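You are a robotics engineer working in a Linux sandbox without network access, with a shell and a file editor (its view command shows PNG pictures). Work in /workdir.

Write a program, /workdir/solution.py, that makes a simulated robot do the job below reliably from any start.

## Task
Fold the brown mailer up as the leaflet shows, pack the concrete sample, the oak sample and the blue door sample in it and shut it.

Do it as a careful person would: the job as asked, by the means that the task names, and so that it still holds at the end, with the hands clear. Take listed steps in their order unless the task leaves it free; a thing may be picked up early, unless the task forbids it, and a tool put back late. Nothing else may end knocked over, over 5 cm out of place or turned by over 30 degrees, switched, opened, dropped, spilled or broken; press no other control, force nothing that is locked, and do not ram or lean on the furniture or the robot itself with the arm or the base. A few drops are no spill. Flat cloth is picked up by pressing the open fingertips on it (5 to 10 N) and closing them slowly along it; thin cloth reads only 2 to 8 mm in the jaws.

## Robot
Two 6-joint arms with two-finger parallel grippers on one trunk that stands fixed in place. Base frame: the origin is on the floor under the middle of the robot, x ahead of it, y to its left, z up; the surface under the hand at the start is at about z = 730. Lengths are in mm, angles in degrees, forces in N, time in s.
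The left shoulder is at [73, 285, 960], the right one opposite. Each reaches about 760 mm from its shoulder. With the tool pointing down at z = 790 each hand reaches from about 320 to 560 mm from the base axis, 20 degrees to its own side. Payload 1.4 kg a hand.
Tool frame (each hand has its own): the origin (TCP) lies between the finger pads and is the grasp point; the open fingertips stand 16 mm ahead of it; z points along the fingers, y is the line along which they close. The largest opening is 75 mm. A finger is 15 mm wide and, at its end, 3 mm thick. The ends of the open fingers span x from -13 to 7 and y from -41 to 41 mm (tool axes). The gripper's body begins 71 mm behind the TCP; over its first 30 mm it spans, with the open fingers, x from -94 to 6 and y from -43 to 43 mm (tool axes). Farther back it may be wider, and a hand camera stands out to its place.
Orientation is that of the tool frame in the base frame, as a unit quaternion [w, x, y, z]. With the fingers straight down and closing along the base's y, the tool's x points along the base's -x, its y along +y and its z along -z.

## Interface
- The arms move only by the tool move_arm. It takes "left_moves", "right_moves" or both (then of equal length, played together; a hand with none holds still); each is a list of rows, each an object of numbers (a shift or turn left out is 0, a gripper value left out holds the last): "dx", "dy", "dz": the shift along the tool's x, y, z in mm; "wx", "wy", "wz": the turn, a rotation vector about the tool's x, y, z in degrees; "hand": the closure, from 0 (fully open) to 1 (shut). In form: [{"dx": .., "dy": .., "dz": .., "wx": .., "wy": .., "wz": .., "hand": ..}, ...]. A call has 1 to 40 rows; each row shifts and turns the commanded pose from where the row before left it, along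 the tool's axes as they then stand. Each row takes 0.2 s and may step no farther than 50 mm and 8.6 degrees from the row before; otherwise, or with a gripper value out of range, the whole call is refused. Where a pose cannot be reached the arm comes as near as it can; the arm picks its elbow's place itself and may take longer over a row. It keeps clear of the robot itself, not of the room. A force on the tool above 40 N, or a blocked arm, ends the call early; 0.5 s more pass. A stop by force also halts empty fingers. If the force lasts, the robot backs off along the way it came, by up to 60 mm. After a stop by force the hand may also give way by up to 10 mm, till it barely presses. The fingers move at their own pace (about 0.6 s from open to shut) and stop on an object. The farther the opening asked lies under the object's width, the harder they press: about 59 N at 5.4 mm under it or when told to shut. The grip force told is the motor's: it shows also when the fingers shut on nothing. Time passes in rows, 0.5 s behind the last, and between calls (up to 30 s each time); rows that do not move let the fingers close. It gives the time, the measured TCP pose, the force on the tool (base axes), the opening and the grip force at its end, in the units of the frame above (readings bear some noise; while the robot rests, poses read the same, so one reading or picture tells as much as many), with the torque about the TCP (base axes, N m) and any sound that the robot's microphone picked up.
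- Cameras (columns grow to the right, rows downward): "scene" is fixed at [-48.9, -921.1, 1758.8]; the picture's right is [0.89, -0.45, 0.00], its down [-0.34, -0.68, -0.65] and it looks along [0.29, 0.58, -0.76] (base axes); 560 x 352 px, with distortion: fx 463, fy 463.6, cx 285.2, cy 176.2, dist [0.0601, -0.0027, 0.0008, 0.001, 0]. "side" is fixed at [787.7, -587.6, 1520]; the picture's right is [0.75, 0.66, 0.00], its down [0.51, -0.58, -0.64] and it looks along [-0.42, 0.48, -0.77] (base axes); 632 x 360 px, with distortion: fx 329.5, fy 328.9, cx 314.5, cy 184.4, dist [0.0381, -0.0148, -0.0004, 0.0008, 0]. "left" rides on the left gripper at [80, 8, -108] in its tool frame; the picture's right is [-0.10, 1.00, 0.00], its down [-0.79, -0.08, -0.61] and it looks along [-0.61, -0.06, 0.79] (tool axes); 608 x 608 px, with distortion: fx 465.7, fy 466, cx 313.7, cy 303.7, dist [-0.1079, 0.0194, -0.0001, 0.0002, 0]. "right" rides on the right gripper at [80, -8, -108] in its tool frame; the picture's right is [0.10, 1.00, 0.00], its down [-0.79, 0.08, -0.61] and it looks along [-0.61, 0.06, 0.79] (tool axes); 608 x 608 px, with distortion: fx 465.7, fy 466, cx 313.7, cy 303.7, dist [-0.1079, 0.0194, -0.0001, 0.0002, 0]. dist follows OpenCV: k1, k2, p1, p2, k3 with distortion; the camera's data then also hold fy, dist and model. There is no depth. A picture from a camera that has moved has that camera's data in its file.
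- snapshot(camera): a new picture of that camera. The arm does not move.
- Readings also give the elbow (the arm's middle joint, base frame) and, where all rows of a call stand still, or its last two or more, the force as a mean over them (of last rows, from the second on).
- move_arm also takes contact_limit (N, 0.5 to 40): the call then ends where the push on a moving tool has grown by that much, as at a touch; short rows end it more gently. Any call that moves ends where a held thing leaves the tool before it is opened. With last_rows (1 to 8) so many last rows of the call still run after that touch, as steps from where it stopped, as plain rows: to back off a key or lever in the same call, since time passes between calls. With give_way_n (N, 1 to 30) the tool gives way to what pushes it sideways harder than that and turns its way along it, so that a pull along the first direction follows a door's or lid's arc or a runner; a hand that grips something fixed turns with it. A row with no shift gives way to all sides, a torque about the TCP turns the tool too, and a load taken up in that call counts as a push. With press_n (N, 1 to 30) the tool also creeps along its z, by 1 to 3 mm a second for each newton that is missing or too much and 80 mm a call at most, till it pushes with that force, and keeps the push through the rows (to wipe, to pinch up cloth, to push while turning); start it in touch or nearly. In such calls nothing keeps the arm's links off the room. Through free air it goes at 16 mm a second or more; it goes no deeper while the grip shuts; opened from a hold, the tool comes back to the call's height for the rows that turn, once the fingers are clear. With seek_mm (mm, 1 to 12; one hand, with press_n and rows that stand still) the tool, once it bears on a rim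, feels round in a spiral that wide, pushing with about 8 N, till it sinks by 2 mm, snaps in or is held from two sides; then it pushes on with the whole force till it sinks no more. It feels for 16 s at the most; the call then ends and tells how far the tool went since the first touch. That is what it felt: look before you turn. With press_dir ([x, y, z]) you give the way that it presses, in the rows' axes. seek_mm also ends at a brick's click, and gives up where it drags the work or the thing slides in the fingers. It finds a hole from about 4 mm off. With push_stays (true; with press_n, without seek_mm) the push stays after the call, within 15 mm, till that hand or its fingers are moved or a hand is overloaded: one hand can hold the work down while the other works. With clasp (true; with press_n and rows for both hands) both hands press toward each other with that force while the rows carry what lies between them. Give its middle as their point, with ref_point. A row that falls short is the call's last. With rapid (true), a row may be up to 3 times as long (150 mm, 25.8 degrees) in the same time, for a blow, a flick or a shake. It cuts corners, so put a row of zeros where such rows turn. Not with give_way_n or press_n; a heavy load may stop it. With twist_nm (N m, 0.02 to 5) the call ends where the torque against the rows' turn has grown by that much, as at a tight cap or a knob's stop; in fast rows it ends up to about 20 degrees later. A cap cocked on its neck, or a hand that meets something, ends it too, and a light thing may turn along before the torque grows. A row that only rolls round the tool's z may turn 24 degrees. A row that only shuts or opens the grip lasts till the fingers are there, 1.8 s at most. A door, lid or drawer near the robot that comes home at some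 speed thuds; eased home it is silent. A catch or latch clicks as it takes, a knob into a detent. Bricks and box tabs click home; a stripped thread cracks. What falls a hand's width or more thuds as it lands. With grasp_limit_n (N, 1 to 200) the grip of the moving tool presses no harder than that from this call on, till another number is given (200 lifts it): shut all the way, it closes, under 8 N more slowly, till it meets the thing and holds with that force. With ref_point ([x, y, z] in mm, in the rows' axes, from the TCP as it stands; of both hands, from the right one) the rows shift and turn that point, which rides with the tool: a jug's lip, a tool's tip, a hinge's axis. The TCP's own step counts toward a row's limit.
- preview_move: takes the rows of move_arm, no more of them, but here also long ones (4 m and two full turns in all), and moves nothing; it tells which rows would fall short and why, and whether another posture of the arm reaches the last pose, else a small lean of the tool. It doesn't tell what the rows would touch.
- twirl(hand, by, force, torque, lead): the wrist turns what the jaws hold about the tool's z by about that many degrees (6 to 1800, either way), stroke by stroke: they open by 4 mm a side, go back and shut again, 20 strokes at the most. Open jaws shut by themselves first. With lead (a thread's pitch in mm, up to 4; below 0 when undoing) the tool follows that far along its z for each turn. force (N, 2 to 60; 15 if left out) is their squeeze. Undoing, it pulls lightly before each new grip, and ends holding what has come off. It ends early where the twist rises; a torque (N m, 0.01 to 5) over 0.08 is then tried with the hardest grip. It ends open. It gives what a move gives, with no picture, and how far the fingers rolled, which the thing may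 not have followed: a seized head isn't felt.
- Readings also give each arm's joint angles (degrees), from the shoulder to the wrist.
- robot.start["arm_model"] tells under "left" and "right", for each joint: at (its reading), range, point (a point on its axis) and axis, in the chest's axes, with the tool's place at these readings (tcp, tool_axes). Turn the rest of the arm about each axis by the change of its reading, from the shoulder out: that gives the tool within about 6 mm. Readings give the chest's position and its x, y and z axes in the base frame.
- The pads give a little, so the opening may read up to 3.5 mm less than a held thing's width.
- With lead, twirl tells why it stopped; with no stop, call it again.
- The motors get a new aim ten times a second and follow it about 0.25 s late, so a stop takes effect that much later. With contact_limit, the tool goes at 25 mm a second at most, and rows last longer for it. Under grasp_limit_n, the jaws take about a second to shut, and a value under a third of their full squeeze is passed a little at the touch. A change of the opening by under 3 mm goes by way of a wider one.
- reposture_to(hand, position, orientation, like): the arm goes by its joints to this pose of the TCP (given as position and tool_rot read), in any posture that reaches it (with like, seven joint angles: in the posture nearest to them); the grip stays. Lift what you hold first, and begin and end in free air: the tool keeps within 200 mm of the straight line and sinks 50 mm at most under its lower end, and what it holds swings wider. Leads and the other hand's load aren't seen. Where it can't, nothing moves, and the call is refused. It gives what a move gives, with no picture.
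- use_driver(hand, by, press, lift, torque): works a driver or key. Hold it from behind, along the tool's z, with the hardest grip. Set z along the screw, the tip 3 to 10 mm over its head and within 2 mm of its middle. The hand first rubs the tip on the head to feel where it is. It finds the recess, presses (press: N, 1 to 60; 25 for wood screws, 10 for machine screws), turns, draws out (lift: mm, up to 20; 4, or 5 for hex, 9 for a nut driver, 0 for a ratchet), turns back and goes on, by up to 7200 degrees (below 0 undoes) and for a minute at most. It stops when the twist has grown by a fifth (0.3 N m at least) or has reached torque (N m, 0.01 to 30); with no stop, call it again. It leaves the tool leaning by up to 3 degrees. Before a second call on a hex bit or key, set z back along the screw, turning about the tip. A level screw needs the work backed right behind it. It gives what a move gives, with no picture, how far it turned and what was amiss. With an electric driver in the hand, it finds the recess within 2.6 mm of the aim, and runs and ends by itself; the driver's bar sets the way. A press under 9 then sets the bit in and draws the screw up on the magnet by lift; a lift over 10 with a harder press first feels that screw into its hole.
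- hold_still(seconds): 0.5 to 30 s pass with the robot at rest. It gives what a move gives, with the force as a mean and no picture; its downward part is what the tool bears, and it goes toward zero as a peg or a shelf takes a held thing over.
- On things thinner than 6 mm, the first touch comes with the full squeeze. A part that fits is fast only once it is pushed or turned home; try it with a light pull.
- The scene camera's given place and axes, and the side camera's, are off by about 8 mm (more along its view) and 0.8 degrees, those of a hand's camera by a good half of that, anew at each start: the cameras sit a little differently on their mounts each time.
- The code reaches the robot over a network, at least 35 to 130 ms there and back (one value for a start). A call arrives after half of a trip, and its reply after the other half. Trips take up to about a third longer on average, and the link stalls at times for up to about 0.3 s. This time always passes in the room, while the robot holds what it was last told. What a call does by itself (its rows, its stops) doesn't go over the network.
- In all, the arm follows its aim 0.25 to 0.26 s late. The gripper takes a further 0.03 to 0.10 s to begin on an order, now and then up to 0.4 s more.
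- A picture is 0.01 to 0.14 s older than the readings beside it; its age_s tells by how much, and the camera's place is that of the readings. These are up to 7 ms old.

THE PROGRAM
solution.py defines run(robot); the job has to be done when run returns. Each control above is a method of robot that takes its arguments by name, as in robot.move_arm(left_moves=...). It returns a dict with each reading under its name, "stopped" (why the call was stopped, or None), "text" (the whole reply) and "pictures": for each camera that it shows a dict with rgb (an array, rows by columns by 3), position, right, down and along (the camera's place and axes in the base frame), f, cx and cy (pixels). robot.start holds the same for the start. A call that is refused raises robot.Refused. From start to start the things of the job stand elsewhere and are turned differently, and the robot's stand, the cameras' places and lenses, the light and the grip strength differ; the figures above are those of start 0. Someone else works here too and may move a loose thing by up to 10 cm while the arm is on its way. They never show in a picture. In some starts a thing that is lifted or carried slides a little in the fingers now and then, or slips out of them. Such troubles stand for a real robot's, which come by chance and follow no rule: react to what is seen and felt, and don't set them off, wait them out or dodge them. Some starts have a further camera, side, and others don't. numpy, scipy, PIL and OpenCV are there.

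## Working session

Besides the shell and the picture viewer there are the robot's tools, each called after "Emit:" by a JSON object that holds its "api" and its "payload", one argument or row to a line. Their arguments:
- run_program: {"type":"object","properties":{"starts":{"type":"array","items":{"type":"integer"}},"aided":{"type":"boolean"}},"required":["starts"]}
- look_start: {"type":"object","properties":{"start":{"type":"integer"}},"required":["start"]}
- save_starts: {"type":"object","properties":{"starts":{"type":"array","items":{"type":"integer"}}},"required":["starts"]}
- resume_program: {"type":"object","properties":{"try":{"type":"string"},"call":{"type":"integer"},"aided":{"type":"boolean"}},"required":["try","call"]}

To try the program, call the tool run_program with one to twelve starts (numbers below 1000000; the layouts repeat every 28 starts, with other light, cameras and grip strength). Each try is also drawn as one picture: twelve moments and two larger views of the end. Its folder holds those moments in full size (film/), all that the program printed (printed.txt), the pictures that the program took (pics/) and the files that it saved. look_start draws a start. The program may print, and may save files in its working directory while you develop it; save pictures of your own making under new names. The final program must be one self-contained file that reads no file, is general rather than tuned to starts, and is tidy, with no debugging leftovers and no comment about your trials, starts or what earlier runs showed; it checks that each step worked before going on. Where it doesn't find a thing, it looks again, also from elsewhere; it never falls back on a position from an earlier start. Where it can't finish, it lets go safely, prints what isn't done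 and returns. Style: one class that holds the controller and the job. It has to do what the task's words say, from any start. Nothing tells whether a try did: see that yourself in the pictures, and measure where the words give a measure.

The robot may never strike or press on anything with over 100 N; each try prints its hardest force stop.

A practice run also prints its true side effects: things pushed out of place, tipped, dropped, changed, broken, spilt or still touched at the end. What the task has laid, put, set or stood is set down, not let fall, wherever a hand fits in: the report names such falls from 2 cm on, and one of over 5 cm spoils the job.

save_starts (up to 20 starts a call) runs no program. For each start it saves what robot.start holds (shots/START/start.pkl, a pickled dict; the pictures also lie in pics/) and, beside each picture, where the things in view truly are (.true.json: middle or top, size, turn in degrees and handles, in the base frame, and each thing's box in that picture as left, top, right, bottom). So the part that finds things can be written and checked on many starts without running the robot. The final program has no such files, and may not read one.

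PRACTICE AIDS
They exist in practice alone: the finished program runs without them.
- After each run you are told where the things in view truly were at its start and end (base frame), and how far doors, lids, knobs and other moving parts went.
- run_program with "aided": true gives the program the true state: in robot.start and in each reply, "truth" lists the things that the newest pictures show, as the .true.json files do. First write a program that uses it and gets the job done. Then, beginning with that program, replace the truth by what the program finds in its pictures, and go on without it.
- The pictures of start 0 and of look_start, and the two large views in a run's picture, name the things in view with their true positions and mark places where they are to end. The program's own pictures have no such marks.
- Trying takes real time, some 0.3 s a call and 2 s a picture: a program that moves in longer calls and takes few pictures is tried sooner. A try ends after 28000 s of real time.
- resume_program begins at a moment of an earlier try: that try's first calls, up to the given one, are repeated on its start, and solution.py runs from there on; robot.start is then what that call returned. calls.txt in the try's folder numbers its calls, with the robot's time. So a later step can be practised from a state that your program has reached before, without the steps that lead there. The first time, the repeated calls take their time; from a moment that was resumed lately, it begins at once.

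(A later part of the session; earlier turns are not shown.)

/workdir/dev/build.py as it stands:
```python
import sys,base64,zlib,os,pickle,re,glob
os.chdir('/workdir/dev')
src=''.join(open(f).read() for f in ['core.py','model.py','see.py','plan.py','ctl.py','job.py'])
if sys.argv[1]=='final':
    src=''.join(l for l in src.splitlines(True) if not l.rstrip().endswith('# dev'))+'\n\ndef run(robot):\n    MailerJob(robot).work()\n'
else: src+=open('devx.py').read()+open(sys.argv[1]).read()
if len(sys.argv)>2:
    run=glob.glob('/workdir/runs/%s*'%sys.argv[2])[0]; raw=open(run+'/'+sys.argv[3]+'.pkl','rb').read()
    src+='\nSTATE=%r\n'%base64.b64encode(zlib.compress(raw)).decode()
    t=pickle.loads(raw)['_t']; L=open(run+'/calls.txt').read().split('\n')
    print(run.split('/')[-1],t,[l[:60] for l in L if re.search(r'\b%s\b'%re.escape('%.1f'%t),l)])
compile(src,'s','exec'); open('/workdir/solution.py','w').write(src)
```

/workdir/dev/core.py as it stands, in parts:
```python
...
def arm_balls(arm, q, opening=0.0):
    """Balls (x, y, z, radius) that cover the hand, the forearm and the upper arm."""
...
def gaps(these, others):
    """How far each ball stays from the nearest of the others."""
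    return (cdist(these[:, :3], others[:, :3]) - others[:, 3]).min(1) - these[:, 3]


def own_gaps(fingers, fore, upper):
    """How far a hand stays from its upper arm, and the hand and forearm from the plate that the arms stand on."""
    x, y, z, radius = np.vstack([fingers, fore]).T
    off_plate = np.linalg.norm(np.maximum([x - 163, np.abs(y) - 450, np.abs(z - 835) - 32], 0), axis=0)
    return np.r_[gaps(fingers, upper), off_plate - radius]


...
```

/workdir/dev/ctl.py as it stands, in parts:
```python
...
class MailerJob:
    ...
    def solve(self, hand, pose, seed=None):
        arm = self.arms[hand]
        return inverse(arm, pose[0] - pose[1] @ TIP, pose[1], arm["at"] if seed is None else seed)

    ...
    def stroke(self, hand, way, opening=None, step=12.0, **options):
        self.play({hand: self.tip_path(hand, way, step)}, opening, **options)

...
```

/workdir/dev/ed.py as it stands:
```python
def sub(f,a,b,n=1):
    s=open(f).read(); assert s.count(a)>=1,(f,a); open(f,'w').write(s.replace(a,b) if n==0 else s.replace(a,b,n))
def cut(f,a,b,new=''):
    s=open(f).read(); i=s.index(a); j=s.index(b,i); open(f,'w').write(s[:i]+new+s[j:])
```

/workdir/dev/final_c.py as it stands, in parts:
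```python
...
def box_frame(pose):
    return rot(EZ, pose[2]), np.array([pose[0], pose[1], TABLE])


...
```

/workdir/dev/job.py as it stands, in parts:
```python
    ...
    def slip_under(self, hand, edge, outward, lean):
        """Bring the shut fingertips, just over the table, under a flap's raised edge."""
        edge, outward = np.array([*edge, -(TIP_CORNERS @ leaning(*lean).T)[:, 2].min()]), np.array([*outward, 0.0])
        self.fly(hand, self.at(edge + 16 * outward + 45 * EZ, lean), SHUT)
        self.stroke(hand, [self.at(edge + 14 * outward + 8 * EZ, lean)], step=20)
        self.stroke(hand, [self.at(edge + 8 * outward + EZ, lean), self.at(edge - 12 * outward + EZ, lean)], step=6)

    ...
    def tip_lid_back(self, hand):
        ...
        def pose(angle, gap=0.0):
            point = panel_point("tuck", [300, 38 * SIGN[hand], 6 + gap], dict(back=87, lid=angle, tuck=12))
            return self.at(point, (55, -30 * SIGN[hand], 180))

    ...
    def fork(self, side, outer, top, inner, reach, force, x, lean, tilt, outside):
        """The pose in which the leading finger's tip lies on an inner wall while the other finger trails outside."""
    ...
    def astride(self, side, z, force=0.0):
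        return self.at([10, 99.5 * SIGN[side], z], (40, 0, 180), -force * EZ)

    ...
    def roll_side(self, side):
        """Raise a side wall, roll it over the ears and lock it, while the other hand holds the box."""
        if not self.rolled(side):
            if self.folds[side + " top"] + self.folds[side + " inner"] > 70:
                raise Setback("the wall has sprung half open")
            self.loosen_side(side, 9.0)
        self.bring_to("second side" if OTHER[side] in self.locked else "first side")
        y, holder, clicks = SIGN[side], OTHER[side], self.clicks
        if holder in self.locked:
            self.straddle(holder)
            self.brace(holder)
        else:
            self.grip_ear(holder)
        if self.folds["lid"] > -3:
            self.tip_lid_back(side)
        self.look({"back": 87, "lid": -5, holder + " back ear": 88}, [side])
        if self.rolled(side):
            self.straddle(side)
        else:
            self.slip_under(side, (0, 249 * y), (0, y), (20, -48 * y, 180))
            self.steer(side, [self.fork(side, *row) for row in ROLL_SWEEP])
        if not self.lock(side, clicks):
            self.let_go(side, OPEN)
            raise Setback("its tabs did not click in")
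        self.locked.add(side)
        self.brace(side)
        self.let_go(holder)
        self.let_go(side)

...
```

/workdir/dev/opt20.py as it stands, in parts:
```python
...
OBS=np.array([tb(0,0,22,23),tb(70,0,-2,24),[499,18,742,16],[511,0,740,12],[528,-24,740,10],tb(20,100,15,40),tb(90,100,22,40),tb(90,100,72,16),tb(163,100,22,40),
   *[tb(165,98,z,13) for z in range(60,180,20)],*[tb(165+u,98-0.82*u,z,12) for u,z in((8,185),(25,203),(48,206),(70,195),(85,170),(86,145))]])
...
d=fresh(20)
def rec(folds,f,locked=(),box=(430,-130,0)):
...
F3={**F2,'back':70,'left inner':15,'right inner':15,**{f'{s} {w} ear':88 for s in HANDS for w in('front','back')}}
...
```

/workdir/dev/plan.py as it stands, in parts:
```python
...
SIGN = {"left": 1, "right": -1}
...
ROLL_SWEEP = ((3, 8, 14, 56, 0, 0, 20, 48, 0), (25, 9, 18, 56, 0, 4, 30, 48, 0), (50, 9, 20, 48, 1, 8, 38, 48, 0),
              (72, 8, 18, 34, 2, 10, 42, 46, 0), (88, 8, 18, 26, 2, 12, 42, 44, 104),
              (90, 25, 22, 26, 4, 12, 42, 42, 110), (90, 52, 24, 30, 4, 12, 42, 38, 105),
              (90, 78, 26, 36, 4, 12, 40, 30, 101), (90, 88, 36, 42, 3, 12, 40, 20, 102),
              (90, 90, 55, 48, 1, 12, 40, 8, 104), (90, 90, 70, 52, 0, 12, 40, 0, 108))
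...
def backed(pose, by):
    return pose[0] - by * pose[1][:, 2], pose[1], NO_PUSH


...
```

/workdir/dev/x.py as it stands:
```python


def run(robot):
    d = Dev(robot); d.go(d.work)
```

```bash
cd /workdir/dev && cat plan.py; cat dry20.py; cat opt20.py
```

```text
# ---- the plan. A lean is the fingers' tilt toward the box's x and y, and the bearing of the camera's side.
NO_PUSH = np.zeros(3)
SHUT, OPEN = 0.0, 75.0
OTHER = {"left": "right", "right": "left"}
SIGN = {"left": 1, "right": -1}
# The joint postures from which the hands' cameras watch the box, and those from which the left one scans the bench.
LOOKOUTS = {"left": np.array([37.0, -8, 90, 77, 84, -16]), "right": np.array([-6.0, -17, 97, 84, 72, -57])}
BENCH_VIEWS = np.array([[40.0, -10, 110, 80, 90, 45], [20, -20, 115, 75, 110, 85], [5, -20, 80, 80, 65, 100],
                        [0, -20, 115, 75, 90, -100], [-15, -20, 90, 75, 85, -100], [30, 5, 75, 70, 85, 0]])
# The ears in turn: their side and wall, and the lean of the hand that holds the blank meanwhile.
EARS = (("right", "back", (18, -15, 240)), ("left", "front", (5, 10, 120)),
        ("right", "front", (5, -10, 210)), ("left", "back", (5, 10, 120)))
STATIONS = ("flat", "back wall", *(f"{side} {wall} ear" for side, wall, _ in EARS), "side edges", "first side",
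            "second side", "packing")
# The work is done before the robot's middle or, where other things stand there, farther right. A site has
#   boxes: the box's pose at each station; passes: poses that it keeps to while it turns to the left
#   swept: the circles that the card sweeps; bounds: bearings and distances beyond which the hands travel high
#   holding: where and how the left hand holds the blank while the back wall rises
#   picker: the hand that moves the samples; views: further postures from which the right camera scans the bench
#   parking: the x and y of places to set samples aside, and those x that leave room for each other
#   handy: where the picker can grasp a sample however it is turned; beside: where it lifts one over the box's wall.
SITES = (
    dict(boxes=((392, -90, -97), (410, -65, -70), *[(440, -100, -29)] * 2, *[(440, -100, 27)] * 2,
                *[(430, -130, 0)] * 3, (385, -40, 0)),
         passes=(), swept=(((440, -100), 275), ((385, -145), 286)), bounds=((0, 640), (90, 250)),
         holding=((-30, 215), (53, 10, 255)), picker="left", views=(),
         parking=(range(264, 660, 12), range(-100, 240, 10), (360, 456, 552)), handy=(410, 140), beside=(-25, 225)),
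    dict(boxes=((373, -157, -102), (485, -136, -101), (340, -215, -19), (353, -262, -24), (380, -180, 14),
                (493, -197, 45), (349, -173, -1), (421, -192, 19), (443, -159, -13), (357, -60, -14)),
         passes=((390, -275, -60), (360, -265, -30)),
         swept=(((385, -230), 275), ((400, -150), 320), ((350, -380), 230)),
         bounds=((0, 560), (45, 430), (-45, 715)), holding=((-23, -232), (-8, 0, 197)), picker="right",
         views=np.array([[-22.0, -22, 100, 84, 90, 0], [-62, -22, 100, 84, 90, 0], [-100, -10, 100, 75, 90, 0]]),
         parking=(range(-60, 200, 12), range(-760, -640, 10), (-48, 60, 168)), handy=(420, -160), beside=(130, -255)),
)
BLANK_MIDDLE = np.array([55.0, 0.0, 0.0])
PRESS_SPOTS = np.array([[x, y, CARD + 2] for x in range(-120, 311, 20) for y in range(-240, 241, 20)
                        if all(on_blank((x + dx, y + dy), 3) for dx in (-12, 12) for dy in (-12, 12))], float)
TIP_CORNERS = np.array([[x, s * y, z] for x, y, z in ((6.5, 2.5, 0), (-3, 2.5, 0), (-12, 3.5, -5)) for s in (1, -1)])
# Card springs back, so each crease is bent far past square and held there for some seconds.
DWELL = 5.0
# An ear's sweep: its angle, the angle that its wall gives way to, and the hand's lean for each ear.
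EAR_SWEEP = ((0, 78), (25, 82), (55, 84), (75, 83), (95, 81), (125, 76), (143, 74), (156, 72.5))
EAR_LEANS = {
    "right back ear": [(-24, 40, 165), (0, 42, 150), (16, 40, 135), (24, 34, 120), (32, 32, 120), (40, 32, 120),
                       (45, 30, 120), (47, 29, 120)],
    "left back ear": [(-24, -48, 165), (0, -50, 180), (24, -56, 180), (44, -55, 180), (48, -42, 165), (42, -34, 140),
                      (40, -36, 124), (37, -34, 115)],
    "right front ear": [(24, 24, 105), (20, 20, 105), (14, 16, 105), (10, 16, 105), (8, 16, 105), (4, 16, 105),
                        (2, 16, 105), (0, 16, 105)],
}
EAR_LEANS["left front ear"] = [(x, -y, 360 - camera) for x, y, camera in EAR_LEANS["right front ear"]]
# A side's roll: the angles of its outer wall, top and inner wall, how far up the inner wall the leading fingertip
# lies, its push and its x, the hand's lean along and across the box, and the y of the trailing fingertip.
ROLL_SWEEP = ((3, 8, 14, 56, 0, 0, 20, 48, 0), (25, 9, 18, 56, 0, 4, 30, 48, 0), (50, 9, 20, 48, 1, 8, 38, 48, 0),
              (72, 8, 18, 34, 2, 10, 42, 46, 0), (88, 8, 18, 26, 2, 12, 42, 44, 104),
              (90, 25, 22, 26, 4, 12, 42, 42, 110), (90, 52, 24, 30, 4, 12, 42, 38, 105),
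              (90, 78, 26, 36, 4, 12, 40, 30, 101), (90, 88, 36, 42, 3, 12, 40, 20, 102),
              (90, 90, 55, 48, 1, 12, 40, 8, 104), (90, 90, 70, 52, 0, 12, 40, 0, 108))
# The angles of the finished tray's creases.
TRAY = {"front": 86, "back": 87, "lid": -5}
SIDE_WALL = {side: {f"{side} {part}": angle for part, angle in (("outer", 90), ("top", 83), ("inner", 97),
                                                                ("front ear", 90), ("back ear", 90))} for side in HANDS}
OPEN_BOX = {**TRAY, **SIDE_WALL["left"], **SIDE_WALL["right"]}
# A wing's sweep: its angle, how far out the fingertips touch it, and the hand's lean along and across the box.
WING_SWEEP = ((0, 47, 6, -42), (25, 48, 6, -40), (50, 49, 6, -34), (75, 48, 10, -28), (100, 46, 16, -26),
              (125, 46, 26, -26), (150, 46, 40, -26), (174, 46, 48, -30))
# The lid's sweep: the angles of the lid and the tuck flap, how far down the flap the leading fingertip lies, the
# hand's lean, how far the trailing finger stays off the lid, and the push along the box and down.
LID_SWEEP = ((20, 68, 42, 24, 18, 1, 1), (33, 90, 40, 22, 12, 1.5, 2), (44, 109, 38, 22, 6, 2.5, 3),
             (53, 114, 36, 22, 1, 2, 3), (64, 113, 32, 16, -1, 0, 3.5), (73, 107, 25, 10, -2, -2, 4.5),
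             (79, 99, 18, 7, -2, -3.5, 5.5))
# The lean of the fingers along a sample as it goes into the box, and where across the box each in turn is set down.
PACKING_LEAN = 28
SLOTS = (-37, 35, -2.7)


def raised(pose, by):
    return pose[0] + by * EZ, pose[1], NO_PUSH


def backed(pose, by):
    return pose[0] - by * pose[1][:, 2], pose[1], NO_PUSH


def panel_point(panel, point, folds):
    turn, shift = panel_frames(folds)[panel]
    return turn @ point + shift


def face_point(panel, xy, folds, lean, gap=0.0):
    """Where the shut fingertips stand when they touch a panel's outer face at a place."""
    turn, shift = panel_frames(folds)[panel]
    normal = turn[:, 2]
    return turn @ [*xy, 0] + shift - normal * ((TIP_CORNERS @ leaning(*lean).T @ normal).max() + gap)


def grasp_pose(place, style, z=TABLE):
    """The pose of the fingertips round a sample, for a style: the end they come from, their lean and their tilt."""
    end, lean, tilt = style
    turn = rot(EZ, place[2] + end)
    return np.array([*place[:2], z + 6]) + turn @ [3, 0, 0], turn @ rot(EX, tilt) @ leaning(lean, 0, 180), NO_PUSH


def room_to_work(place, site):
    """How far a sample stays from where the blank will pass."""
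    corners = sample_corners(place)[:4, :2]
    return min(np.linalg.norm(corners - centre, axis=1).min() - radius for centre, radius in site["swept"])


def footprint(place, grown):
    return paint(MAP.shape[:2], [cells(sample_corners(place, grown)[:4])]) > 0
__name__='x'
exec(open('st20.py').read())
NAMES=['bush','ring','noz0','noz1','noz2','flangeB','pumpB','pump','spoutB']+['stem']*6+['arc']*6
W={}
def worst(key,what,v,info=''):
    if v<W.setdefault(key,{}).get(what,(999,))[0]: W[key][what]=(round(v),info)
old=Dry.play
def play(s,paths,openings=None,carrying=False,**o):
    st='>'.join(x.name for x in traceback.extract_stack()[-4:-1] if x.name not in ('stroke','<lambda>','achieve'))
    key=(s.step[:26],st); n=max(map(len,paths.values()))
    for i in range(n):
        q={h:(paths[h][min(i,len(paths[h])-1)] if h in paths else s.aim[h]) for h in HANDS}
        op={h:(float(np.take(openings,i,mode='clip')) if h in paths and openings is not None else s.opening[h]) for h in HANDS}
        A={h:arm_balls(s.arms[h],q[h],op[h]) for h in HANDS}; B={h:np.vstack(A[h]) for h in HANDS}
        worst(key,'arms',gaps(B['left'],B['right']).min()-10)
        for h in paths:
            worst(key,'own',own_gaps(*A[h]).min()+5,h[0]); j=np.abs(s.arms[h]['range']-q[h][:,None]).min(1); worst(key,"joint",j.min()+17,h[0]+str(j.argmin()))
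            if np.abs(s.strain[h]).max()>1: B[h]=np.vstack(arm_balls(s.arms[h],paths[h][-1]-s.strain[h],op[h]))
            g=gaps(OBS,B[h]); worst(key,'obs',g.min(),h[0]+NAMES[g.argmin()])
            uv=(B[h][:,:3]-O)@np.array([U,V]).T; worst(key,'board',(np.max([520-uv[:,0]+0.5*(B[h][:,2]-730),uv[:,1]+390],0)-B[h][:,3]).min())
    old(s,paths,openings,carrying,**o)
Dry.play=play
def sweep(s,boxes):
    for b in boxes:
        c=placed(COVER,b,s.folds); g=gaps(OBS,balls(c,0)); uv=(c-O)@np.array([U,V]).T; key=('sweep to',str(np.round(boxes[-1])))
        worst(key,'obs',g.min(),NAMES[g.argmin()]); worst(key,'board',np.max([518-uv[:,0],uv[:,1]+385],0).min())
oc=Dry.carry
def carry(s,goal):
    k=[s.box,*(b for b in s.site['passes'] if s.box[2]<b[2]<goal[2]),goal]; sweep(s,[x for a,b in zip(k,k[1:]) for x in np.linspace(a,b,15)]); oc(s,goal)
Dry.carry=carry
def fs(s):
    for v in (*s.site['views'],LOOKOUTS['right']): s.watch_from('right',v)
    for v in BENCH_VIEWS[:4]: s.watch_from('left',v)
    uv=(MAP-O[:2])@np.array([U,V])[:,:2].T
    s.free=(uv[...,0]>-75)&(uv[...,0]<518)&(uv[...,1]<-25)&(paint(MAP.shape[:2],np.split(cells(placed(OUTLINES,s.box,s.folds)),OUTLINE_ENDS))==0)
Dry.find_samples=fs
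def survey(s): s.site=SITES[1]; s.find_samples()
Dry.survey=survey
def ts(s,rolls):
    for seed in ([0] if len(rolls)>3 else range(10,15)):
        chance=np.random.default_rng(seed)
        for h in HANDS:
            for r in rolls: s.watch_from(h,s.sight_posture(h,r,chance))
            s.park([h])
Dry.take_sights=ts
sys.argv=['','20']; exec(src[src.index('for k in map'):])
for k,v in W.items():
    v={a:b for a,b in v.items() if b[0]<20}
    if v: print(*k,' '.join('%s=%d%s'%(a,b[0]-{'arms':-10,'own':5,'joint':12}.get(a,0),b[1]) for a,b in v.items()))
import sys; ARGS=sys.argv[1:]
__name__='x'
exec(open('st20.py').read())
OBS=np.array([tb(0,0,22,23),tb(70,0,-2,24),[499,18,742,16],[511,0,740,12],[528,-24,740,10],tb(20,100,15,40),tb(90,100,22,40),tb(90,100,72,16),tb(163,100,22,40),
   *[tb(165,98,z,13) for z in range(60,180,20)],*[tb(165+u,98-0.82*u,z,12) for u,z in((8,185),(25,203),(48,206),(70,195),(85,170),(86,145))]])
NAMES=['bush','ring','noz0','noz1','noz2','flangeB','pumpB','pump','spoutB']+['stem']*6+['arc']*6
d=fresh(20)
def rec(folds,f,locked=(),box=(430,-130,0)):
    class R: start=pickle.load(open('/workdir/shots/20/start.pkl','rb'))
    s=Dry(R); s.site=SITES[1]; s.box=np.array(box,float); s.folds=s.former={**s.folds,**folds}; s.locked=set(locked); s.bring_to=lambda *a:None; s.look=lambda *a:None; s.log=lambda *a:None
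    op=dict(folds=dict(s.folds),poses=[]); R_,t=box_frame(s.box); cur={}
    def add(h,pose):
        cur[h]=pose; tip,tool=R_.T@(pose[0]-t),R_.T@pose[1]
        if all(hh!=h or np.linalg.norm(a-tip)+2.5*np.linalg.norm(to_rotvec(b.T@tool))>14 for hh,a,b in op['poses']): op['poses'].append((h,tip,tool))
    s.fly=lambda h,p,o:add(h,p); s.tip_pose=lambda h:(*cur[h][:2],NO_PUSH); s.play=lambda *a,**k:None
    def tp(h,way,step=0):
        for p in way: add(h,p)
        return [np.zeros(6)]
    s.tip_at=lambda h,q:s.tip_pose(h); s.upright=None; s.hold=lambda h,xy,l,above=60.0:s.press_on({h:s.at([*xy,5],l)},22.0,above); s.tip_path=tp; f(s); return op
def join(*ops): return dict(ops[0],poses=[p for o in ops for p in o['poses']])
def board(B): uv=(B[:,:3]-O)@np.array([U,V]).T; return (np.linalg.norm(np.maximum([520-uv[:,0]+0.5*(B[:,2]-730),uv[:,1]+390],0),axis=0)-B[:,3]).min()
def items(op,box):
    R,t=box_frame(box); card=balls(placed(COVER,box,op['folds']),0); g=gaps(OBS,card)
    yield g.min()/2,'card '+NAMES[g.argmin()],None
    yield board(card)/2,'card board',None
    for i,(h,a,b) in enumerate(op['poses']):
        q,miss=d.solve(h,(R@a+t,R@b)); arm=d.arms[h]; A=arm_balls(arm,q,30); B=np.vstack(A[:2]); g=gaps(OBS,B); j=np.abs(arm['range']-q[:,None]).min(1)
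        n=h[0]+str(np.round(a).astype(int))
        c=[(j.min()-miss,n+'j%d'%j.argmin()),((q[2]-18)/1.5-miss,n+'stretch'),(own_gaps(*A).min()/2,n+'own'),(g.min()/(2 if g.argmin()>4 else 1.3),n+NAMES[g.argmin()]),(board(B)/2,n+'board')]
        if a[2]<12: c.append((((R@a+t-O)@U+75)/3,n+'edge'))
        yield (*min(c),i)
def score(op,box,floor=-99):
    m=99
    for v,n,i in items(op,box):
        m=min(m,v)
        if m<floor:
            if i: op['poses'].insert(0,op['poses'].pop(i))
            break
    return m
def best(k,op,starts,n=130):
    rng=np.random.default_rng(0)
    for x in starts:
        x=np.array(x,float); v=score(op,x)
        for it in range(n):
            y=np.round(x+rng.normal(0,1,3)*[20,20,6]*rng.choice([.3,.7,1.5])); w=score(op,y,v)
            if w>v: x,v=y,w
            if v>20: break
        print(k,x,round(v),'|',*['%s=%.0f'%(b,a) for a,b,_ in sorted(items(op,x),key=lambda i:i[0])[:4]],flush=True)
F1=dict(front=85,tuck=15,**{'left front ear':-12,'right front ear':-12}); F2={**F1,'back':76,'lid':11}
F3={**F2,'back':70,'left inner':15,'right inner':15,**{f'{s} {w} ear':88 for s in HANDS for w in('front','back')}}
CARRY=rec(F1,lambda s:s.carry(s.box))
CARRY2=rec(F1,lambda s:s.carry(s.box),box=(430,-200,45))
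def ear(side,wall,lean,F=F2,C=CARRY): return join(rec(F,lambda s:s.fold_ear(side,wall,lean)),C)
```

```bash
cd /workdir/dev && diff final_b.py final_c.py; cat ctl.py
```

```text
1364c1364
<             point = panel_point("tuck", [300, 20 * SIGN[hand], 6 + gap], dict(back=87, lid=angle, tuck=12))
---
>             point = panel_point("tuck", [300, 38 * SIGN[hand], 6 + gap], dict(back=87, lid=angle, tuck=12))


class Setback(Exception):
    """A move or a step did not go as planned."""


class MailerJob:
    """Poses are the fingertips' place and the tool's axes, with the force to push with. Boxes are x, y, heading."""

    def __init__(self, robot):
        self.robot = robot
        self.now = dict(robot.start)
        chest = np.array(robot.start["chest position"])
        self.arms = {h: make_arm(robot.start["arm_model"][h], chest) for h in HANDS}
        self.command = {h: self.read_pose(h) for h in HANDS}
        self.aim = {h: self.joints(h) for h in HANDS}
        self.strain = {h: np.zeros(6) for h in HANDS}
        self.push = {h: NO_PUSH for h in HANDS}
        self.opening = {h: OPEN for h in HANDS}
        self.clicks = self.slips = 0
        self.sights, self.blank_poses = [], []
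        self.site, self.box = SITES[0], np.zeros(3)
        self.folds = self.former = {name: 0.0 for name in PANELS if name != "floor"}
        self.backdrop = {h: 0 for h in HANDS}
        self.samples, self.packed, self.lost_over_box = {}, [], set()
        self.failed_grasps = dict.fromkeys(SAMPLE_COLOURS, 0)
        self.locked, self.lid_gap = set(), np.inf
        self.free = np.zeros(MAP.shape[:2])

    @property
    def picker(self):
        return self.site["picker"]

    def station(self, name):
        return np.array(self.site["boxes"][STATIONS.index(name)], float)

    # ---- readings
    def joints(self, hand):
        return np.array(self.now[hand + "_joint angles"])[JOINTS]

    def read_pose(self, hand):
        return np.array(self.now[hand + "_position"], float), from_quat(self.now[hand + "_tool_rot"])

    def tip_at(self, hand, q):
        tcp, tool = true_forward(self.arms[hand], q)[:2]
        return tcp + tool @ TIP, tool, NO_PUSH

    def tip_pose(self, hand):
        return self.tip_at(hand, self.aim[hand] - self.strain[hand])

    def height_over(self, hand, pose):
        return self.tip_at(hand, self.joints(hand))[0][2] - pose[0][2]

    def picture(self, camera):
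        reply = self.robot.snapshot(camera=camera)
        self.now.update(reply)
        return read_colours(make_camera(reply["pictures"][camera]))

    def true_camera(self, hand, q, cam, error):
        read, read_axes = forward(self.arms[hand], q)[:2]
        true, true_axes = true_forward(self.arms[hand], q, error)[:2]
        return dict(cam, at=true + true_axes @ (read_axes.T @ (cam["at"] - read) + error[9:12]),
                    axes=true_axes @ from_rotvec(error[6:9]) @ read_axes.T @ cam["axes"])

    def view(self, hand):
        cam = self.picture(hand)
        return self.true_camera(hand, self.joints(hand), cam, self.arms[hand]["error"])

    # ---- motion
    def play(self, paths, openings=None, carrying=False, **options):
        """Send one row for each joint posture in the paths, rounded as the robot rounds them."""
        count, first = max(len(path) for path in paths.values()), 0
        while first < count:
            rows = {hand: [] for hand in paths}
            for i in range(first, min(first + 40, count)):
                for hand, path in paths.items():
                    self.aim[hand] = path[min(i, len(path) - 1)]
                    tcp, tool = forward(self.arms[hand], self.aim[hand])[:2]
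                    last, last_tool = self.command[hand]
                    shift, turn = np.round(last_tool.T @ (tcp - last), 1), np.round(to_rotvec(last_tool.T @ tool), 2)
                    rows[hand].append(dict(zip(("dx", "dy", "dz", "wx", "wy", "wz"), map(float, (*shift, *turn)))))
                    self.command[hand] = last + last_tool @ shift, last_tool @ from_rotvec(turn)
                    if openings is not None:
                        self.opening[hand] = float(np.take(openings, i, mode="clip"))
                        rows[hand][-1]["hand"] = 1 - self.opening[hand] / OPEN
            try:
                self.now.update(self.robot.move_arm(**{h + "_moves": r for h, r in rows.items()}, **options))
                stop = self.now["stopped"] or "a pose was out of reach" * ("out of reach" in self.now["text"])
            except self.robot.Refused as refusal:
                stop = str(refusal)
            self.clicks += self.now["text"].count("click")
            row = re.search(r"row (\d+)", stop)
            if "left the tool" in stop and row and not carrying:
                first += max(int(row.group(1)), 1)
                for hand in HANDS:
                    self.synchronise(hand, paths[hand][:first][-1] if hand in paths else self.aim[hand])
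            elif stop:
                self.log("STOP", stop, *re.findall(r".*out of reach.*", self.now["text"]))  # dev
                for hand in HANDS:
                    self.strain[hand], self.push[hand] = np.zeros(6), NO_PUSH
                    self.synchronise(hand, self.joints(hand))
                raise Setback(stop)
            else:
                first += 40

    def synchronise(self, hand, q):
        """Make the commanded pose known exactly, by a move to a posture or to a pose a little higher."""
        arm = self.arms[hand]
        here, tool = forward(arm, q)[:2]
        self.aim[hand], self.command[hand] = q, (here, tool)
        turn = np.roll(Rotation.from_matrix(tool).as_quat(), 1).tolist()
        for tcp in (here, here + [0, 0, 8], here + [12, 0, 12], here - 25 * tool[:, 2]):
            like = inverse(arm, tcp, tool, q, forward)[0]
            try:
                self.now.update(self.robot.reposture_to(hand=hand, position=tcp.tolist(), orientation=turn,
                                                        like=np.insert(like, 2, 0).tolist()))
            except self.robot.Refused:
                continue
            self.aim[hand], self.command[hand] = like, (tcp, tool)
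            return

    def wait(self, seconds):
        self.now.update(self.robot.hold_still(seconds=seconds))

    def solve(self, hand, pose, seed=None):
        arm = self.arms[hand]
        return inverse(arm, pose[0] - pose[1] @ TIP, pose[1], arm["at"] if seed is None else seed)

    def ease(self, hand, pose):
        """How far a pose stays from the joints' limits and from the robot itself, in degrees or mm."""
        arm = self.arms[hand]
        q, miss = self.solve(hand, pose)
        return min(np.abs(arm["range"] - q[:, None]).min(), q[2] - 25, own_gaps(*arm_balls(arm, q)).min()) - miss

    def joint_path(self, hand, start, goal, step=40.0, turn=7.5):
        poses = [forward(self.arms[hand], q)[:2] for q in np.linspace(start, goal, 9)]
        need = max(max(np.linalg.norm(a[0] - b[0]) / step, np.linalg.norm(to_rotvec(a[1].T @ b[1])) / turn)
                   for a, b in zip(poses, poses[1:]))
        return list(np.linspace(start, goal, int(8 * need) + 2)[1:])

    def tip_path(self, hand, way, step=30.0):
        """Joint postures that carry the fingertips straight through poses. The soft joints are strained to push."""
        arm, q = self.arms[hand], self.aim[hand]
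        rest, path = q - self.strain[hand], []
        here = *self.tip_pose(hand)[:2], self.push[hand]
        for (tip, tool, push), (next_tip, next_tool, next_push) in zip([here, *way], way):
            spin = to_rotvec(tool.T @ next_tool)
            count = int(max(np.linalg.norm(next_tip - tip) / step, np.linalg.norm(spin) / 7,
                            np.linalg.norm(next_push - push) / 4) * 0.999) + 1
            for u in np.arange(1, count + 1) / count:
                place = tip + (next_tip - tip) * u
                rest, miss = self.solve(hand, (place, tool @ from_rotvec(spin * u)), rest)
                if miss > 3: self.log("MISS", hand, np.round(place), round(miss, 1), np.round(rest))  # dev
                points, axes = true_forward(arm, rest)[2:]
                torque = cross(axes, place - points) @ (push + (next_push - push) * u) / 1000
                self.strain[hand] = torque * (SOFTNESS + arm["error"][18:24])
                path += self.joint_path(hand, q, rest + self.strain[hand], 48.0, 8.3)
                q = path[-1]
        self.aim[hand], self.push[hand] = q, way[-1][2]
        return path

    def stroke(self, hand, way, opening=None, step=12.0, **options):
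        self.play({hand: self.tip_path(hand, way, step)}, opening, **options)

    def glide(self, hand, knots, step=9.0):
        """Pass through poses while the jaws go to the openings given with them, by steps of more than 3 mm."""
        path, openings = [], [self.opening[hand]]
        for pose, opening in knots:
            part = self.tip_path(hand, [pose], step)
            stages = np.clip(int(abs(opening - openings[-1]) / 3.3), 1, len(part))
            share = np.ceil(np.arange(1, len(part) + 1) * stages / len(part)) / stages
            openings += list(np.clip(openings[-1] + (opening - openings[-1]) * share, SHUT, OPEN))
            path += part
        self.play({hand: path}, openings[1:])

    def lacking(self, hand, axes=(1, 1, 1)):
        """The further push that would bring the fingertips to where they are meant to be, along these axes."""
        arm, q = self.arms[hand], self.joints(hand)
        give = arm["error"][18:24]
        tcp, tool, points, joint_axes = true_forward(arm, q - (self.aim[hand] - q) * give / SOFTNESS)
        tip = tcp + tool @ TIP
        levers = cross(joint_axes, tip - points)
        compliance = levers.T @ (levers * np.radians(SOFTNESS + give)[:, None]) / 1000
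        return np.linalg.solve(compliance, (self.tip_pose(hand)[0] - tip) * axes)

    def steer(self, hand, knots, step=6.0, most=9.0):
        """Glide from pose to pose, and push harder or softer so that the fingertips keep to them."""
        extra = NO_PUSH
        for (tip, tool, push), opening in knots:
            self.glide(hand, [((tip, tool, push + extra), opening)], step)
            extra = limited(extra + 0.8 * self.lacking(hand), most)

    def route(self, hand, goal, opening):
        """Joint postures that lead to a posture, clear of the card, the robot and what stands round the work.

        The arm cuts corners and tall card stands less surely, so that is given twice the room."""
        arm, start, other = self.arms[hand], self.aim[hand], OTHER[hand]
        card = np.vstack([placed(COVER, self.box, folds) for folds in (self.folds, self.former)])
        other_arm = np.vstack(arm_balls(self.arms[other], self.aim[other] - self.strain[other]))
        things = np.vstack([balls(card[card[:, 2] > TABLE + 6], 0), other_arm + [0, 0, 0, 45]])
        tall = np.vstack([balls(card[card[:, 2] > TABLE + 100], 0), other_arm])
        low = np.maximum(arm["range"][:, 0] + [5, 5, 18, 5, 10, 5], np.minimum(start, goal) - [20, 35, 35, 35, 35, 35])
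        high = np.minimum(arm["range"][:, 1] - [5, 5, 10, 5, 10, 5], np.maximum(start, goal) + [20, 35, 35, 35, 35, 35])
        bearings, limits = np.transpose(self.site["bounds"])
        outward = np.column_stack([rot(EZ, bearing) @ EX for bearing in bearings])

        def room(q):
            fingers, fore, upper = arm_balls(arm, q, opening)
            mine = np.vstack([fingers, fore])
            z, radius, within = mine[:, 2], mine[:, 3], (limits - mine[:, :3] @ outward).min(1)
            return np.r_[gaps(mine, things), gaps(mine, tall) / 2, own_gaps(fingers, fore, upper),
                         z - radius - TABLE - 18, 0.3 * (np.maximum(z - 960, within) - radius) + 14]

        def judge(vias):
            knots, crowding, length = [start, *vias, goal], 0.0, 0.0
            for a, b in zip(knots, knots[1:]):
                span = np.abs((b - a) * [1.5, 1.5, 1.3, 1, 0.7, 0.4]).max()
                length += np.linalg.norm(b - a)
                for q in np.linspace(b, a, int(span / 5) + 1, endpoint=False):
                    crowding += np.maximum(wanted - room(q), 0).max() ** 2
            return crowding + 0.1 * length, crowding, vias

        def higher(q, by):
            tcp, tool = true_forward(arm, q)[:2]
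            return np.clip(inverse(arm, tcp + by * EZ, tool, q, steps=8)[0], low, high)

        wanted = np.minimum(np.minimum(room(start), room(goal)) - 2, 20)
        cost, crowding, vias = judge([])
        if crowding > 15:
            cost, crowding, vias = min((judge([higher(start, a), higher(goal, b)])
                                        for a, b in ((60, 60), (160, 60), (60, 160), (200, 200))), key=lambda v: v[0])
        chance = np.random.default_rng(0)
        for _ in range(250):
            if crowding <= 15:
                break
            shake = chance.normal(0, chance.choice([3, 8, 20]), (2, 6)) * (chance.random((2, 1)) < 0.7)
            trial = judge(list(np.clip(vias + shake, low, high)))
            if trial[0] < cost:
                cost, crowding, vias = trial
        if crowding > 15: self.log("CROWDED", hand, round(crowding))  # dev
        knots = [start, *vias, goal]
        return [q for a, b in zip(knots, knots[1:]) for q in self.joint_path(hand, a, b)]

    def fly(self, hand, pose, opening):
        goal, miss = self.solve(hand, pose)
        if miss > 3: self.log("MISS fly", hand, np.round(pose[0]), round(miss, 1), np.round(goal))  # dev
        if miss > 15:
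            raise Setback("a place is out of reach")
        self.play({hand: self.route(hand, goal, opening)}, opening)

    def watch_from(self, hand, q):
        """Go to a posture, and open the jaws at the end so that the camera sees between them."""
        if np.abs(self.aim[hand] - q).max() > 0.5:
            path = self.route(hand, q, self.opening[hand]) + [q]
            self.play({hand: path}, [self.opening[hand]] * (len(path) - 4) + [OPEN])

    def view_from(self, hand, q):
        self.watch_from(hand, q)
        return self.view(hand)

    def park(self, hands=HANDS):
        for hand in sorted(hands, key=lambda hand: -self.tip_pose(hand)[0][2]):
            if np.abs(self.aim[hand] - LOOKOUTS[hand]).max() > 0.5:
                with suppress(Setback):
                    self.watch_from(hand, LOOKOUTS[hand])
                self.watch_from(hand, LOOKOUTS[hand])
                self.synchronise(hand, LOOKOUTS[hand])

    def lift_off(self, hands, by=70.0):
        self.play({h: self.tip_path(h, [backed(self.tip_pose(h), back) for back in (0, 8, by)]) for h in hands})

    def let_go(self, hand, opening=30.0):
        self.stroke(hand, [self.tip_pose(hand)])
        self.stroke(hand, [self.tip_pose(hand)], opening, grasp_limit_n=200)
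        self.lift_off([hand], 95)

    # ---- calibration
    def sight(self, hand):
        """Note where a hand's camera stands to the flat blank, and fit the arms' errors anew."""
        cam = self.picture(hand)
        q = self.joints(hand)
        seen, information, agree = place_camera(self.true_camera(hand, q, cam, self.arms[hand]["error"]),
                                                self.blank_poses[-1], (5.0, 40.0))
        self.log("sight", hand, agree)  # dev
        if agree < 60:
            return
        turn, shift = box_frame(self.blank_poses[-1])
        both = np.kron(np.eye(2), turn)
        points, axes = forward(self.arms[hand], q)[2:]
        jitter = 0.06 * np.vstack([axes.T, np.radians(cross(axes, cam["at"] - points)).T])
        noise = 0.8 * np.linalg.inv(information + 1e-4 * np.eye(6)) + jitter @ jitter.T
        self.sights.append(dict(hand=hand, q=q, cam=dict(at=cam["at"], axes=cam["axes"]),
                                at=turn.T @ (seen["at"] - shift), axes=turn.T @ seen["axes"],
                                whiten=np.linalg.inv(np.linalg.cholesky(both.T @ noise @ both)),
                                pose=len(self.blank_poses) - 1))
        self.calibrate()

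    def sight_miss(self, sight, x):
        cam = self.true_camera(sight["hand"], sight["q"], sight["cam"], x[:24])
        turn, shift = box_frame(x[24:])
        return sight["whiten"] @ np.r_[to_rotvec(turn.T @ cam["axes"] @ sight["axes"].T),
                                       turn.T @ (cam["at"] - shift) - sight["at"]]

    def calibrate(self):
        """Fit both arms' errors and the blank's poses to all sights so far."""
        x = np.r_[self.arms["left"]["error"], self.arms["right"]["error"], np.ravel(self.blank_poses)]
        mean = np.r_[ERROR_MEAN, ERROR_MEAN, np.ravel(self.blank_poses)]
        weight = 1 / np.r_[ERROR_SPREAD, ERROR_SPREAD, np.tile([50, 50, 20], len(self.blank_poses))] ** 2
        for trusted in (np.inf, 6.0, 6.0):
            terms = [(np.arange(24) + 24 * i,
                      lambda e, arm=self.arms[h]: (true_forward(arm, arm["at"], e)[0] - arm["tcp"]) / 4)
                     for i, h in enumerate(HANDS)]
            terms += [(np.r_[np.arange(24) + 24 * HANDS.index(s["hand"]), 48 + 3 * s["pose"] + np.arange(3)],
                       lambda y, s=s: self.sight_miss(s, y)) for s in self.sights]
            normal, pull, misses = np.diag(weight), weight * (x - mean), []
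            for used, miss in terms:
                error, jac = jacobian(miss, x[used])
                misses.append(np.linalg.norm(error) + 1e-9)
                trust = min(1.0, trusted / misses[-1]) ** 2
                normal[np.ix_(used, used)] += trust * jac.T @ jac
                pull[used] += trust * jac.T @ error
            x = x - np.linalg.solve(normal, pull)
        self.arms["left"]["error"], self.arms["right"]["error"] = x[:24], x[24:48]
        self.blank_poses = list(x[48:].reshape(-1, 3))
        self.box = self.blank_poses[-1]
        self.misses = misses  # dev

    def sight_posture(self, hand, roll, chance):
        """A posture like those of the work, or else over the blank, from which the camera sees much of its rim."""
        turn, shift = box_frame(self.box)
        for attempt in range(800):
            tip = chance.uniform((280, -330, 785), (520, 60, 885))
            if attempt >= 400:
                tip = turn @ chance.choice(PRESS_SPOTS) + shift + chance.uniform(90, 220) * EZ
            out = tip - self.arms[hand]["point"][0]
            tool = (rot(EZ, np.degrees(np.arctan2(out[1], out[0]))) @ rot(EY, chance.uniform(-45, 10))
                    @ rot(EX, chance.uniform(-30, 30)) @ leaning(0, 0, 180 + roll))
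            x, y, z = ((RIM @ turn.T + shift - tip) @ tool + TIP - CAMERA).T
            shown = (-x > 0.12 * z) & (-x < 1.2 * z) & (np.abs(y) < 0.5 * np.hypot(x, z))
            if shown.sum() > 130 and self.ease(hand, (tip, tool)) > 8:
                return self.solve(hand, (tip, tool))[0]
        return LOOKOUTS[hand]

    def take_sights(self, rolls):
        """Sight the blank from many postures. If it has moved meanwhile, do so again."""
        chance = np.random.default_rng(len(self.sights))
        for _ in range(3):
            kept = len(self.sights), len(self.blank_poses), [self.arms[h]["error"] for h in HANDS]
            self.blank_poses.append(self.box)
            for hand in HANDS:
                self.sight(hand)
            for hand in HANDS:
                for roll in rolls:
                    self.watch_from(hand, self.sight_posture(hand, roll, chance))
                    self.sight(hand)
                self.park([hand])
            self.blank_poses.append(self.box)
            for hand in HANDS:
                self.sight(hand)
            counts = [sum(s["hand"] == h for s in self.sights[kept[0]:]) for h in HANDS]
            self.log("sights", counts, np.array(self.misses), *self.blank_poses)  # dev
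            if np.linalg.norm(self.blank_poses[-1] - self.blank_poses[-2]) < 6 and min(counts) >= len(rolls):
                return
            del self.sights[kept[0]:], self.blank_poses[kept[1]:]
            self.arms["left"]["error"], self.arms["right"]["error"] = kept[2]
            self.find_blank()
        raise Setback("the hands' cameras could not be placed on the blank")

    # ---- looking
    def find_blank(self):
        bias = -9.0 * (np.linalg.norm(MAP - (400, -150), axis=2) > 400)
        for view in (LOOKOUTS["left"], *BENCH_VIEWS[::-1]):
            cams = [self.view_from("left", view), self.view("right"), self.picture("scene")]
            self.park()
            found = [search_blank([cam], np.arange(-180, 180, 5), bias) for cam in cams]
            self.box, shows = max(found, key=lambda place: place[1])
            self.log("blank", self.box, round(shows, 2))  # dev
            if shows > 0.8:
                return
        raise Setback("the flat mailer is not in sight")

    def note_backdrop(self):
        """Note what else looks like card from the lookouts."""
        for hand in HANDS:
            cam = self.view(hand)
            beside = 1 - grow(box_mask(cam, placed(OUTLINES, self.box, self.folds)), 14)
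            self.backdrop[hand] = grow((cam["card"] > 0.4) * beside, 5)

    def look(self, hoped=None, hands=HANDS):
        """Go to the lookouts and fit the box to the pictures. Creases that were just worked start from hoped angles.

        If it fits badly, take new pictures and let it stand elsewhere, then also let all its creases go."""
        hoped = {**{wall: self.folds[wall] for wall in ("front", "back") if self.folds[wall] > 50}, **(hoped or {})}
        self.former, self.folds = self.folds, {**self.folds, **hoped}
        self.park(hands)
        fits = []
        for loose, doubt in ((hoped, 1.0), (hoped, 1.3), (self.folds, 2.0)):
            cams = [self.view(hand) for hand in hands]
            cams = [dict(cam, card=cam["card"] * (1 - self.backdrop[hand])) for hand, cam in zip(hands, cams)]
            self.keep(cams, hoped, hands)  # dev
            fit = rough_box(cams, self.box, self.folds, {name: self.former[name] for name in loose}, roam=bool(fits))
            fit = fine_box(cams, *fit, loose)
            fits.append((doubt * max(misfit(cam, *fit) for cam in cams), *fit))
            if fits[-1][0] < 0.045:
                break
        error, self.box, self.folds = min(fits, key=lambda fit: fit[0])
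        self.former = self.folds
        self.compare(np.array([100 * fit[0] for fit in fits]), hoped)  # dev
        if error > 0.15:
            raise Setback("the mailer is not in sight, or not in the shape that it should have")
```

```bash
cd /workdir/dev && cat > c.py <<'EOF'
from ed import *
sub('job.py','[300, 38 * SIGN[hand], 6 + gap]','[300, 45 * SIGN[hand], 6 + gap]')
sub('job.py','(55, -30 * SIGN[hand], 180)','(50, -40 * SIGN[hand], 180)')
sub('job.py','(0, y), (20, -48 * y, 180))','(0, y), (32, -44 * y, 180))')
sub('plan.py','((3, 8, 14, 56, 0, 0, 20, 48, 0), (25, 9, 18, 56, 0, 4, 30, 48, 0), (50, 9, 20, 48, 1, 8, 38, 48, 0),','((3, 8, 14, 56, 0, 0, 32, 44, 0), (25, 9, 18, 56, 0, 4, 34, 47, 0), (50, 9, 20, 48, 1, 8, 38, 48, 0),')
sub('plan.py','(421, -192, 19)','(413, -192, 19)')
EOF
python c.py && python build.py x.py && (timeout 280 python dry20.py > /tmp/d20.txt 2>&1 & timeout 280 python dry.py 25 > /tmp/d25.txt 2>&1; wait); tail -40 /tmp/d20.txt; echo; tail -15 /tmp/d25.txt
```

```text
start 20
aside blue [ 409. -147.  151.] 56 (180, 28, 0) [ 168. -680. -254.] aside concrete [272.   1. -26.] 15 (180, 14, 0) [  60. -700. -270.] aside oak [385. -35. -54.] 11 (0, 28, 0) [ -48. -650. -107.] s26/26* s15/15 The mailer is folded, packed and shut.
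1085 s sim 13 s cpu
 set_aside>close_look>fly own=13r
move the mailer fold_tray>ts>watch_from own=8r
lift the front wall's edge peel_front>peel>braced arms=17
lift the front wall's edge raise_front>slip_under obs=4lring
sweep to [ 340. -215.  -19.] obs=12noz0
move the mailer fold_ear obs=9lring
move the mailer fold_ear>follow obs=10lring
sweep to [ 353. -262.  -24.] obs=13noz0
lift the right side's edge peel_side>peel>braced own=13r
move the mailer roll_side>slip_under>fly own=-9l
move the mailer roll_side>slip_under own=-8l
move the mailer roll_side>steer>glide own=0l
move the mailer roll_side>let_go>lift_off own=1l
move the mailer grasp>close_look>fly own=13r
move the mailer put_in>transfer own=8r
fold the left wing in fold_wing obs=19lstem
fold the left wing in fold_wing>follow arms=21
fold the right wing in fold_wing>follow arms=20

start 25
aside blue [454.  40.  11.] 56 (0, 28, 0) [456. 210. -13.] aside oak [318.  38. -32.] 30 (0, 14, 0) [552. 190. -13.] s3/21 s19/19 s17/17 The mailer is folded, packed and shut.
778 s sim 8 s cpu
```

```bash
cd /workdir/dev && cat > c.py <<'EOF'
exec(open('opt20.py').read())
from itertools import product as prod
def f(s):
    s.slip_under('left',(0,249),(0,1),LEAN)
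    for row in ROLL_SWEEP[1:4]: s.stroke('left',[s.fork('left',*row)[0]])
    s.stroke('left',[s.fork('left',3,8,14,56,0,0,LEAN[0],-LEAN[1],0)[0]])
    s.stroke('left',[s.astride('left',22),backed(s.astride('left',22),95)])
def ev(op,box):
    R,t=box_frame(box); own=obs=99
    for h,a,b in op['poses']:
        q,miss=d.solve(h,(R@a+t,R@b)); A=arm_balls(d.arms[h],q,0); g=gaps(OBS,np.vstack(A[:2]))
        own=min(own,own_gaps(*A).min()); obs=min(obs,g.min())
    return round(own),round(obs)
for LEAN in ((20,-48,180),(26,-46,180),(32,-44,180),(28,-42,180),(24,-40,180),(24,-48,165),(24,-48,195)):
    op=rec(F3,f)
    print(LEAN)
    for box in ((421,-192,19),(421,-200,15),(425,-200,19),(430,-205,15),(421,-210,15)):
        print('  ',box,ev(op,np.array(box,float)),ev(op,np.array(box,float)+[9,6,-4]))
EOF
python c.py; grep -h "LOOK" /workdir/runs/086_start{104,160,188}/log.txt | grep -n "" | awk 'NR%1==0' | cut -c1-150 | grep -E "\[ ?4[0-9][0-9]\.?[0-9]* +-1[789]" | head -20
```

```text
(20, -48, 180)
   (421, -192, 19) (10, 14) (21, -2)
   (421, -200, 15) (12, -1) (25, -5)
   (425, -200, 19) (14, 10) (25, -5)
   (430, -205, 15) (21, -5) (34, -6)
   (421, -210, 15) (12, -1) (25, -7)
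(26, -46, 180)
   (421, -192, 19) (4, 25) (21, 7)
   (421, -200, 15) (12, 10) (25, 1)
   (425, -200, 19) (8, 22) (25, 5)
   (430, -205, 15) (21, 6) (34, 1)
   (421, -210, 15) (12, 11) (25, 0)
(32, -44, 180)
   (421, -192, 19) (-1, 37) (21, 18)
   (421, -200, 15) (12, 22) (25, 8)
   (425, -200, 19) (3, 34) (25, 15)
   (430, -205, 15) (21, 17) (34, 6)
   (421, -210, 15) (12, 23) (25, 9)
(28, -42, 180)
   (421, -192, 19) (3, 33) (21, 15)
   (421, -200, 15) (12, 19) (25, 7)
   (425, -200, 19) (7, 31) (25, 13)
   (430, -205, 15) (21, 15) (34, 5)
   (421, -210, 15) (12, 21) (25, 9)
(24, -40, 180)
   (421, -192, 19) (7, 29) (21, 13)
   (421, -200, 15) (12, 16) (25, 6)
   (425, -200, 19) (11, 27) (25, 11)
   (430, -205, 15) (21, 13) (34, 4)
   (421, -210, 15) (12, 18) (25, 9)
(24, -48, 165)
   (421, -192, 19) (6, 27) (21, 13)
   (421, -200, 15) (12, 16) (25, 4)
   (425, -200, 19) (10, 26) (25, 12)
   (430, -205, 15) (21, 15) (34, -1)
   (421, -210, 15) (12, 19) (25, 7)
(24, -48, 195)
   (421, -192, 19) (10, 17) (21, -7)
   (421, -200, 15) (12, -1) (25, -13)
   (425, -200, 19) (14, 14) (25, -8)
   (430, -205, 15) (21, -8) (34, -16)
   (421, -210, 15) (12, -2) (25, -18)
19:684 LOOK 21 [ 426.5 -184.    24.6] off [-3.1 -0.8 -0.6] n [0.2] front=87-0 back=68+1 Rbe=91+7 Rw=-10+10
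20:703 LOOK 22 [ 494.8 -195.9   44.7] off [-2.7 -0.3 -0.7] n [0.1] front=87-0 back=68+1 Rbe=91+7 Rw=-10+10
21:740 LOOK 23 [ 495.  -195.8   44.7] off [-3.  -0.2 -0.7] n [0.2] front=81+0 Lfe=69+3 back=69+0 Rbe=91+7 Lbe=91+1 Rw=-10+10
22:760 LOOK 24 [ 407.6 -181.5   15.1] off [-1.9 -1.  -0.1] n [0.1] front=86+0 back=69+0 Rbe=91+7 Rw=-10+10
26:846 LOOK 28 [ 422.  -192.    18.9] off [-2.5 -1.2  0.1] n [0.5] front=87+0 Lfe=86-14 back=69+0 Rbe=91+8 Rw=-10+10
27:870 LOOK 29 [ 430.3 -186.3   14.8] off [-2.2  0.9  0.2] n [0.9] front=86-1 Lfe=86-14 back=86+1 Rbe=86+3 Rw=-10+10 lid=-4-2 tuck=10+3
28:894 LOOK 30 [ 429.8 -188.7   15.5] off [-1.2 -1.1 -0.5] n [0.1] front=86-0 Lfe=86+3 back=76+0 Lo=0-1 Lt=1-2 Li=15+4 Lbe=91+2 Rw=-10+10 lid=-4-1 tuc
29:902 LOOK 31 [ 432.9 -189.5   14.7] off [-0.7  0.7  0.3] n [0.5] front=86-1 back=87+1 Rbe=90-1 Li=15+4 Rw=-10+10 lid=-4-2 tuck=10+3
30:952 LOOK 32 [ 432.1 -189.9   15.5] off [-2.6 -1.4  0.5] n [0.] front=86-0 Lfe=90+0 back=87+1 Lo=90+1 Rbe=91-3 Lt=82+1 Li=98-2 Lbe=90-1 Rw=-10+10 li
64:690 LOOK 19 [ 424.2 -186.5   24.4] off [-0.   0.5 -0.4] n [0.1] front=86-0 back=68+0 Rbe=90+5 Rw=-10+10
65:708 LOOK 20 [ 494.  -196.4   45. ] off [-0.4  1.   0. ] n [0.1] front=86-0 back=68+1 Rbe=90+5 Rw=-10+10
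66:746 LOOK 21 [ 494.5 -196.7   45. ] off [0.2 0.9 0. ] n [0.1] front=81+0 Lfe=71+2 back=69+0 Rbe=90+5 Lbe=90+1 Rw=-10+10
67:766 LOOK 22 [ 408.  -179.5   15.6] off [-0.6  1.7 -0.6] n [0.1] front=86+0 back=68+0 Rbe=90+5 Rw=-10+10
71:854 LOOK 26 [ 420.  -190.4   19. ] off [-1.8  1.   0. ] n [0.3] front=86-0 Lfe=84-11 back=68+0 Rbe=90+5 Rw=-10+10
72:884 LOOK 27 [ 427.9 -185.3   16.9] off [-1.8  0.8  0.1] n [0.1] front=86+0 Lfe=84+4 back=79-0 Lo=0-1 Lt=1-5 Li=14+7 Rbe=88+8 Lbe=89+2 lid=10-0 Rw=-
73:911 LOOK 28 [ 435.9 -182.8   15. ] off [-2.3  2.5 -1. ] n [0.6] front=86-2 Lfe=84+4 back=86+2 Lt=1-5 Li=14+7 Rbe=88+1 lid=-5-3 Rw=-10+10 tuck=11+6
74:960 LOOK 29 [ 433.  -185.5   15.8] off [-0.5  1.7  0.2] n [0.] front=86-1 Lfe=90-0 back=86+1 Lo=90+1 Lt=83-0 Li=97+0 Lbe=90+0 lid=-5-2 Rw=-10+10 tu
108:690 LOOK 22 [ 495.  -197.3   45. ] off [-2.6 -1.2  0. ] n [0.1] front=87-0 back=67+1 Rw=-8+8
109:728 LOOK 23 [ 495.  -198.1   44.9] off [-2.1 -0.7  0.1] n [0.1] front=82-0 Lfe=70+2 back=66+1 Lbe=90+1 Rw=-8+8
110:748 LOOK 24 [ 411.  -182.2   15. ] off [-1.2 -0.5 -0. ] n [0.] front=86+0 back=67+0 Rw=-8+8
```

```bash
cd /workdir/dev && cat > c.py <<'EOF'
from ed import *
sub('plan.py','(413, -192, 19)','(423, -196, 18)')
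EOF
python c.py && python build.py x.py
```

```text
(no output)
```

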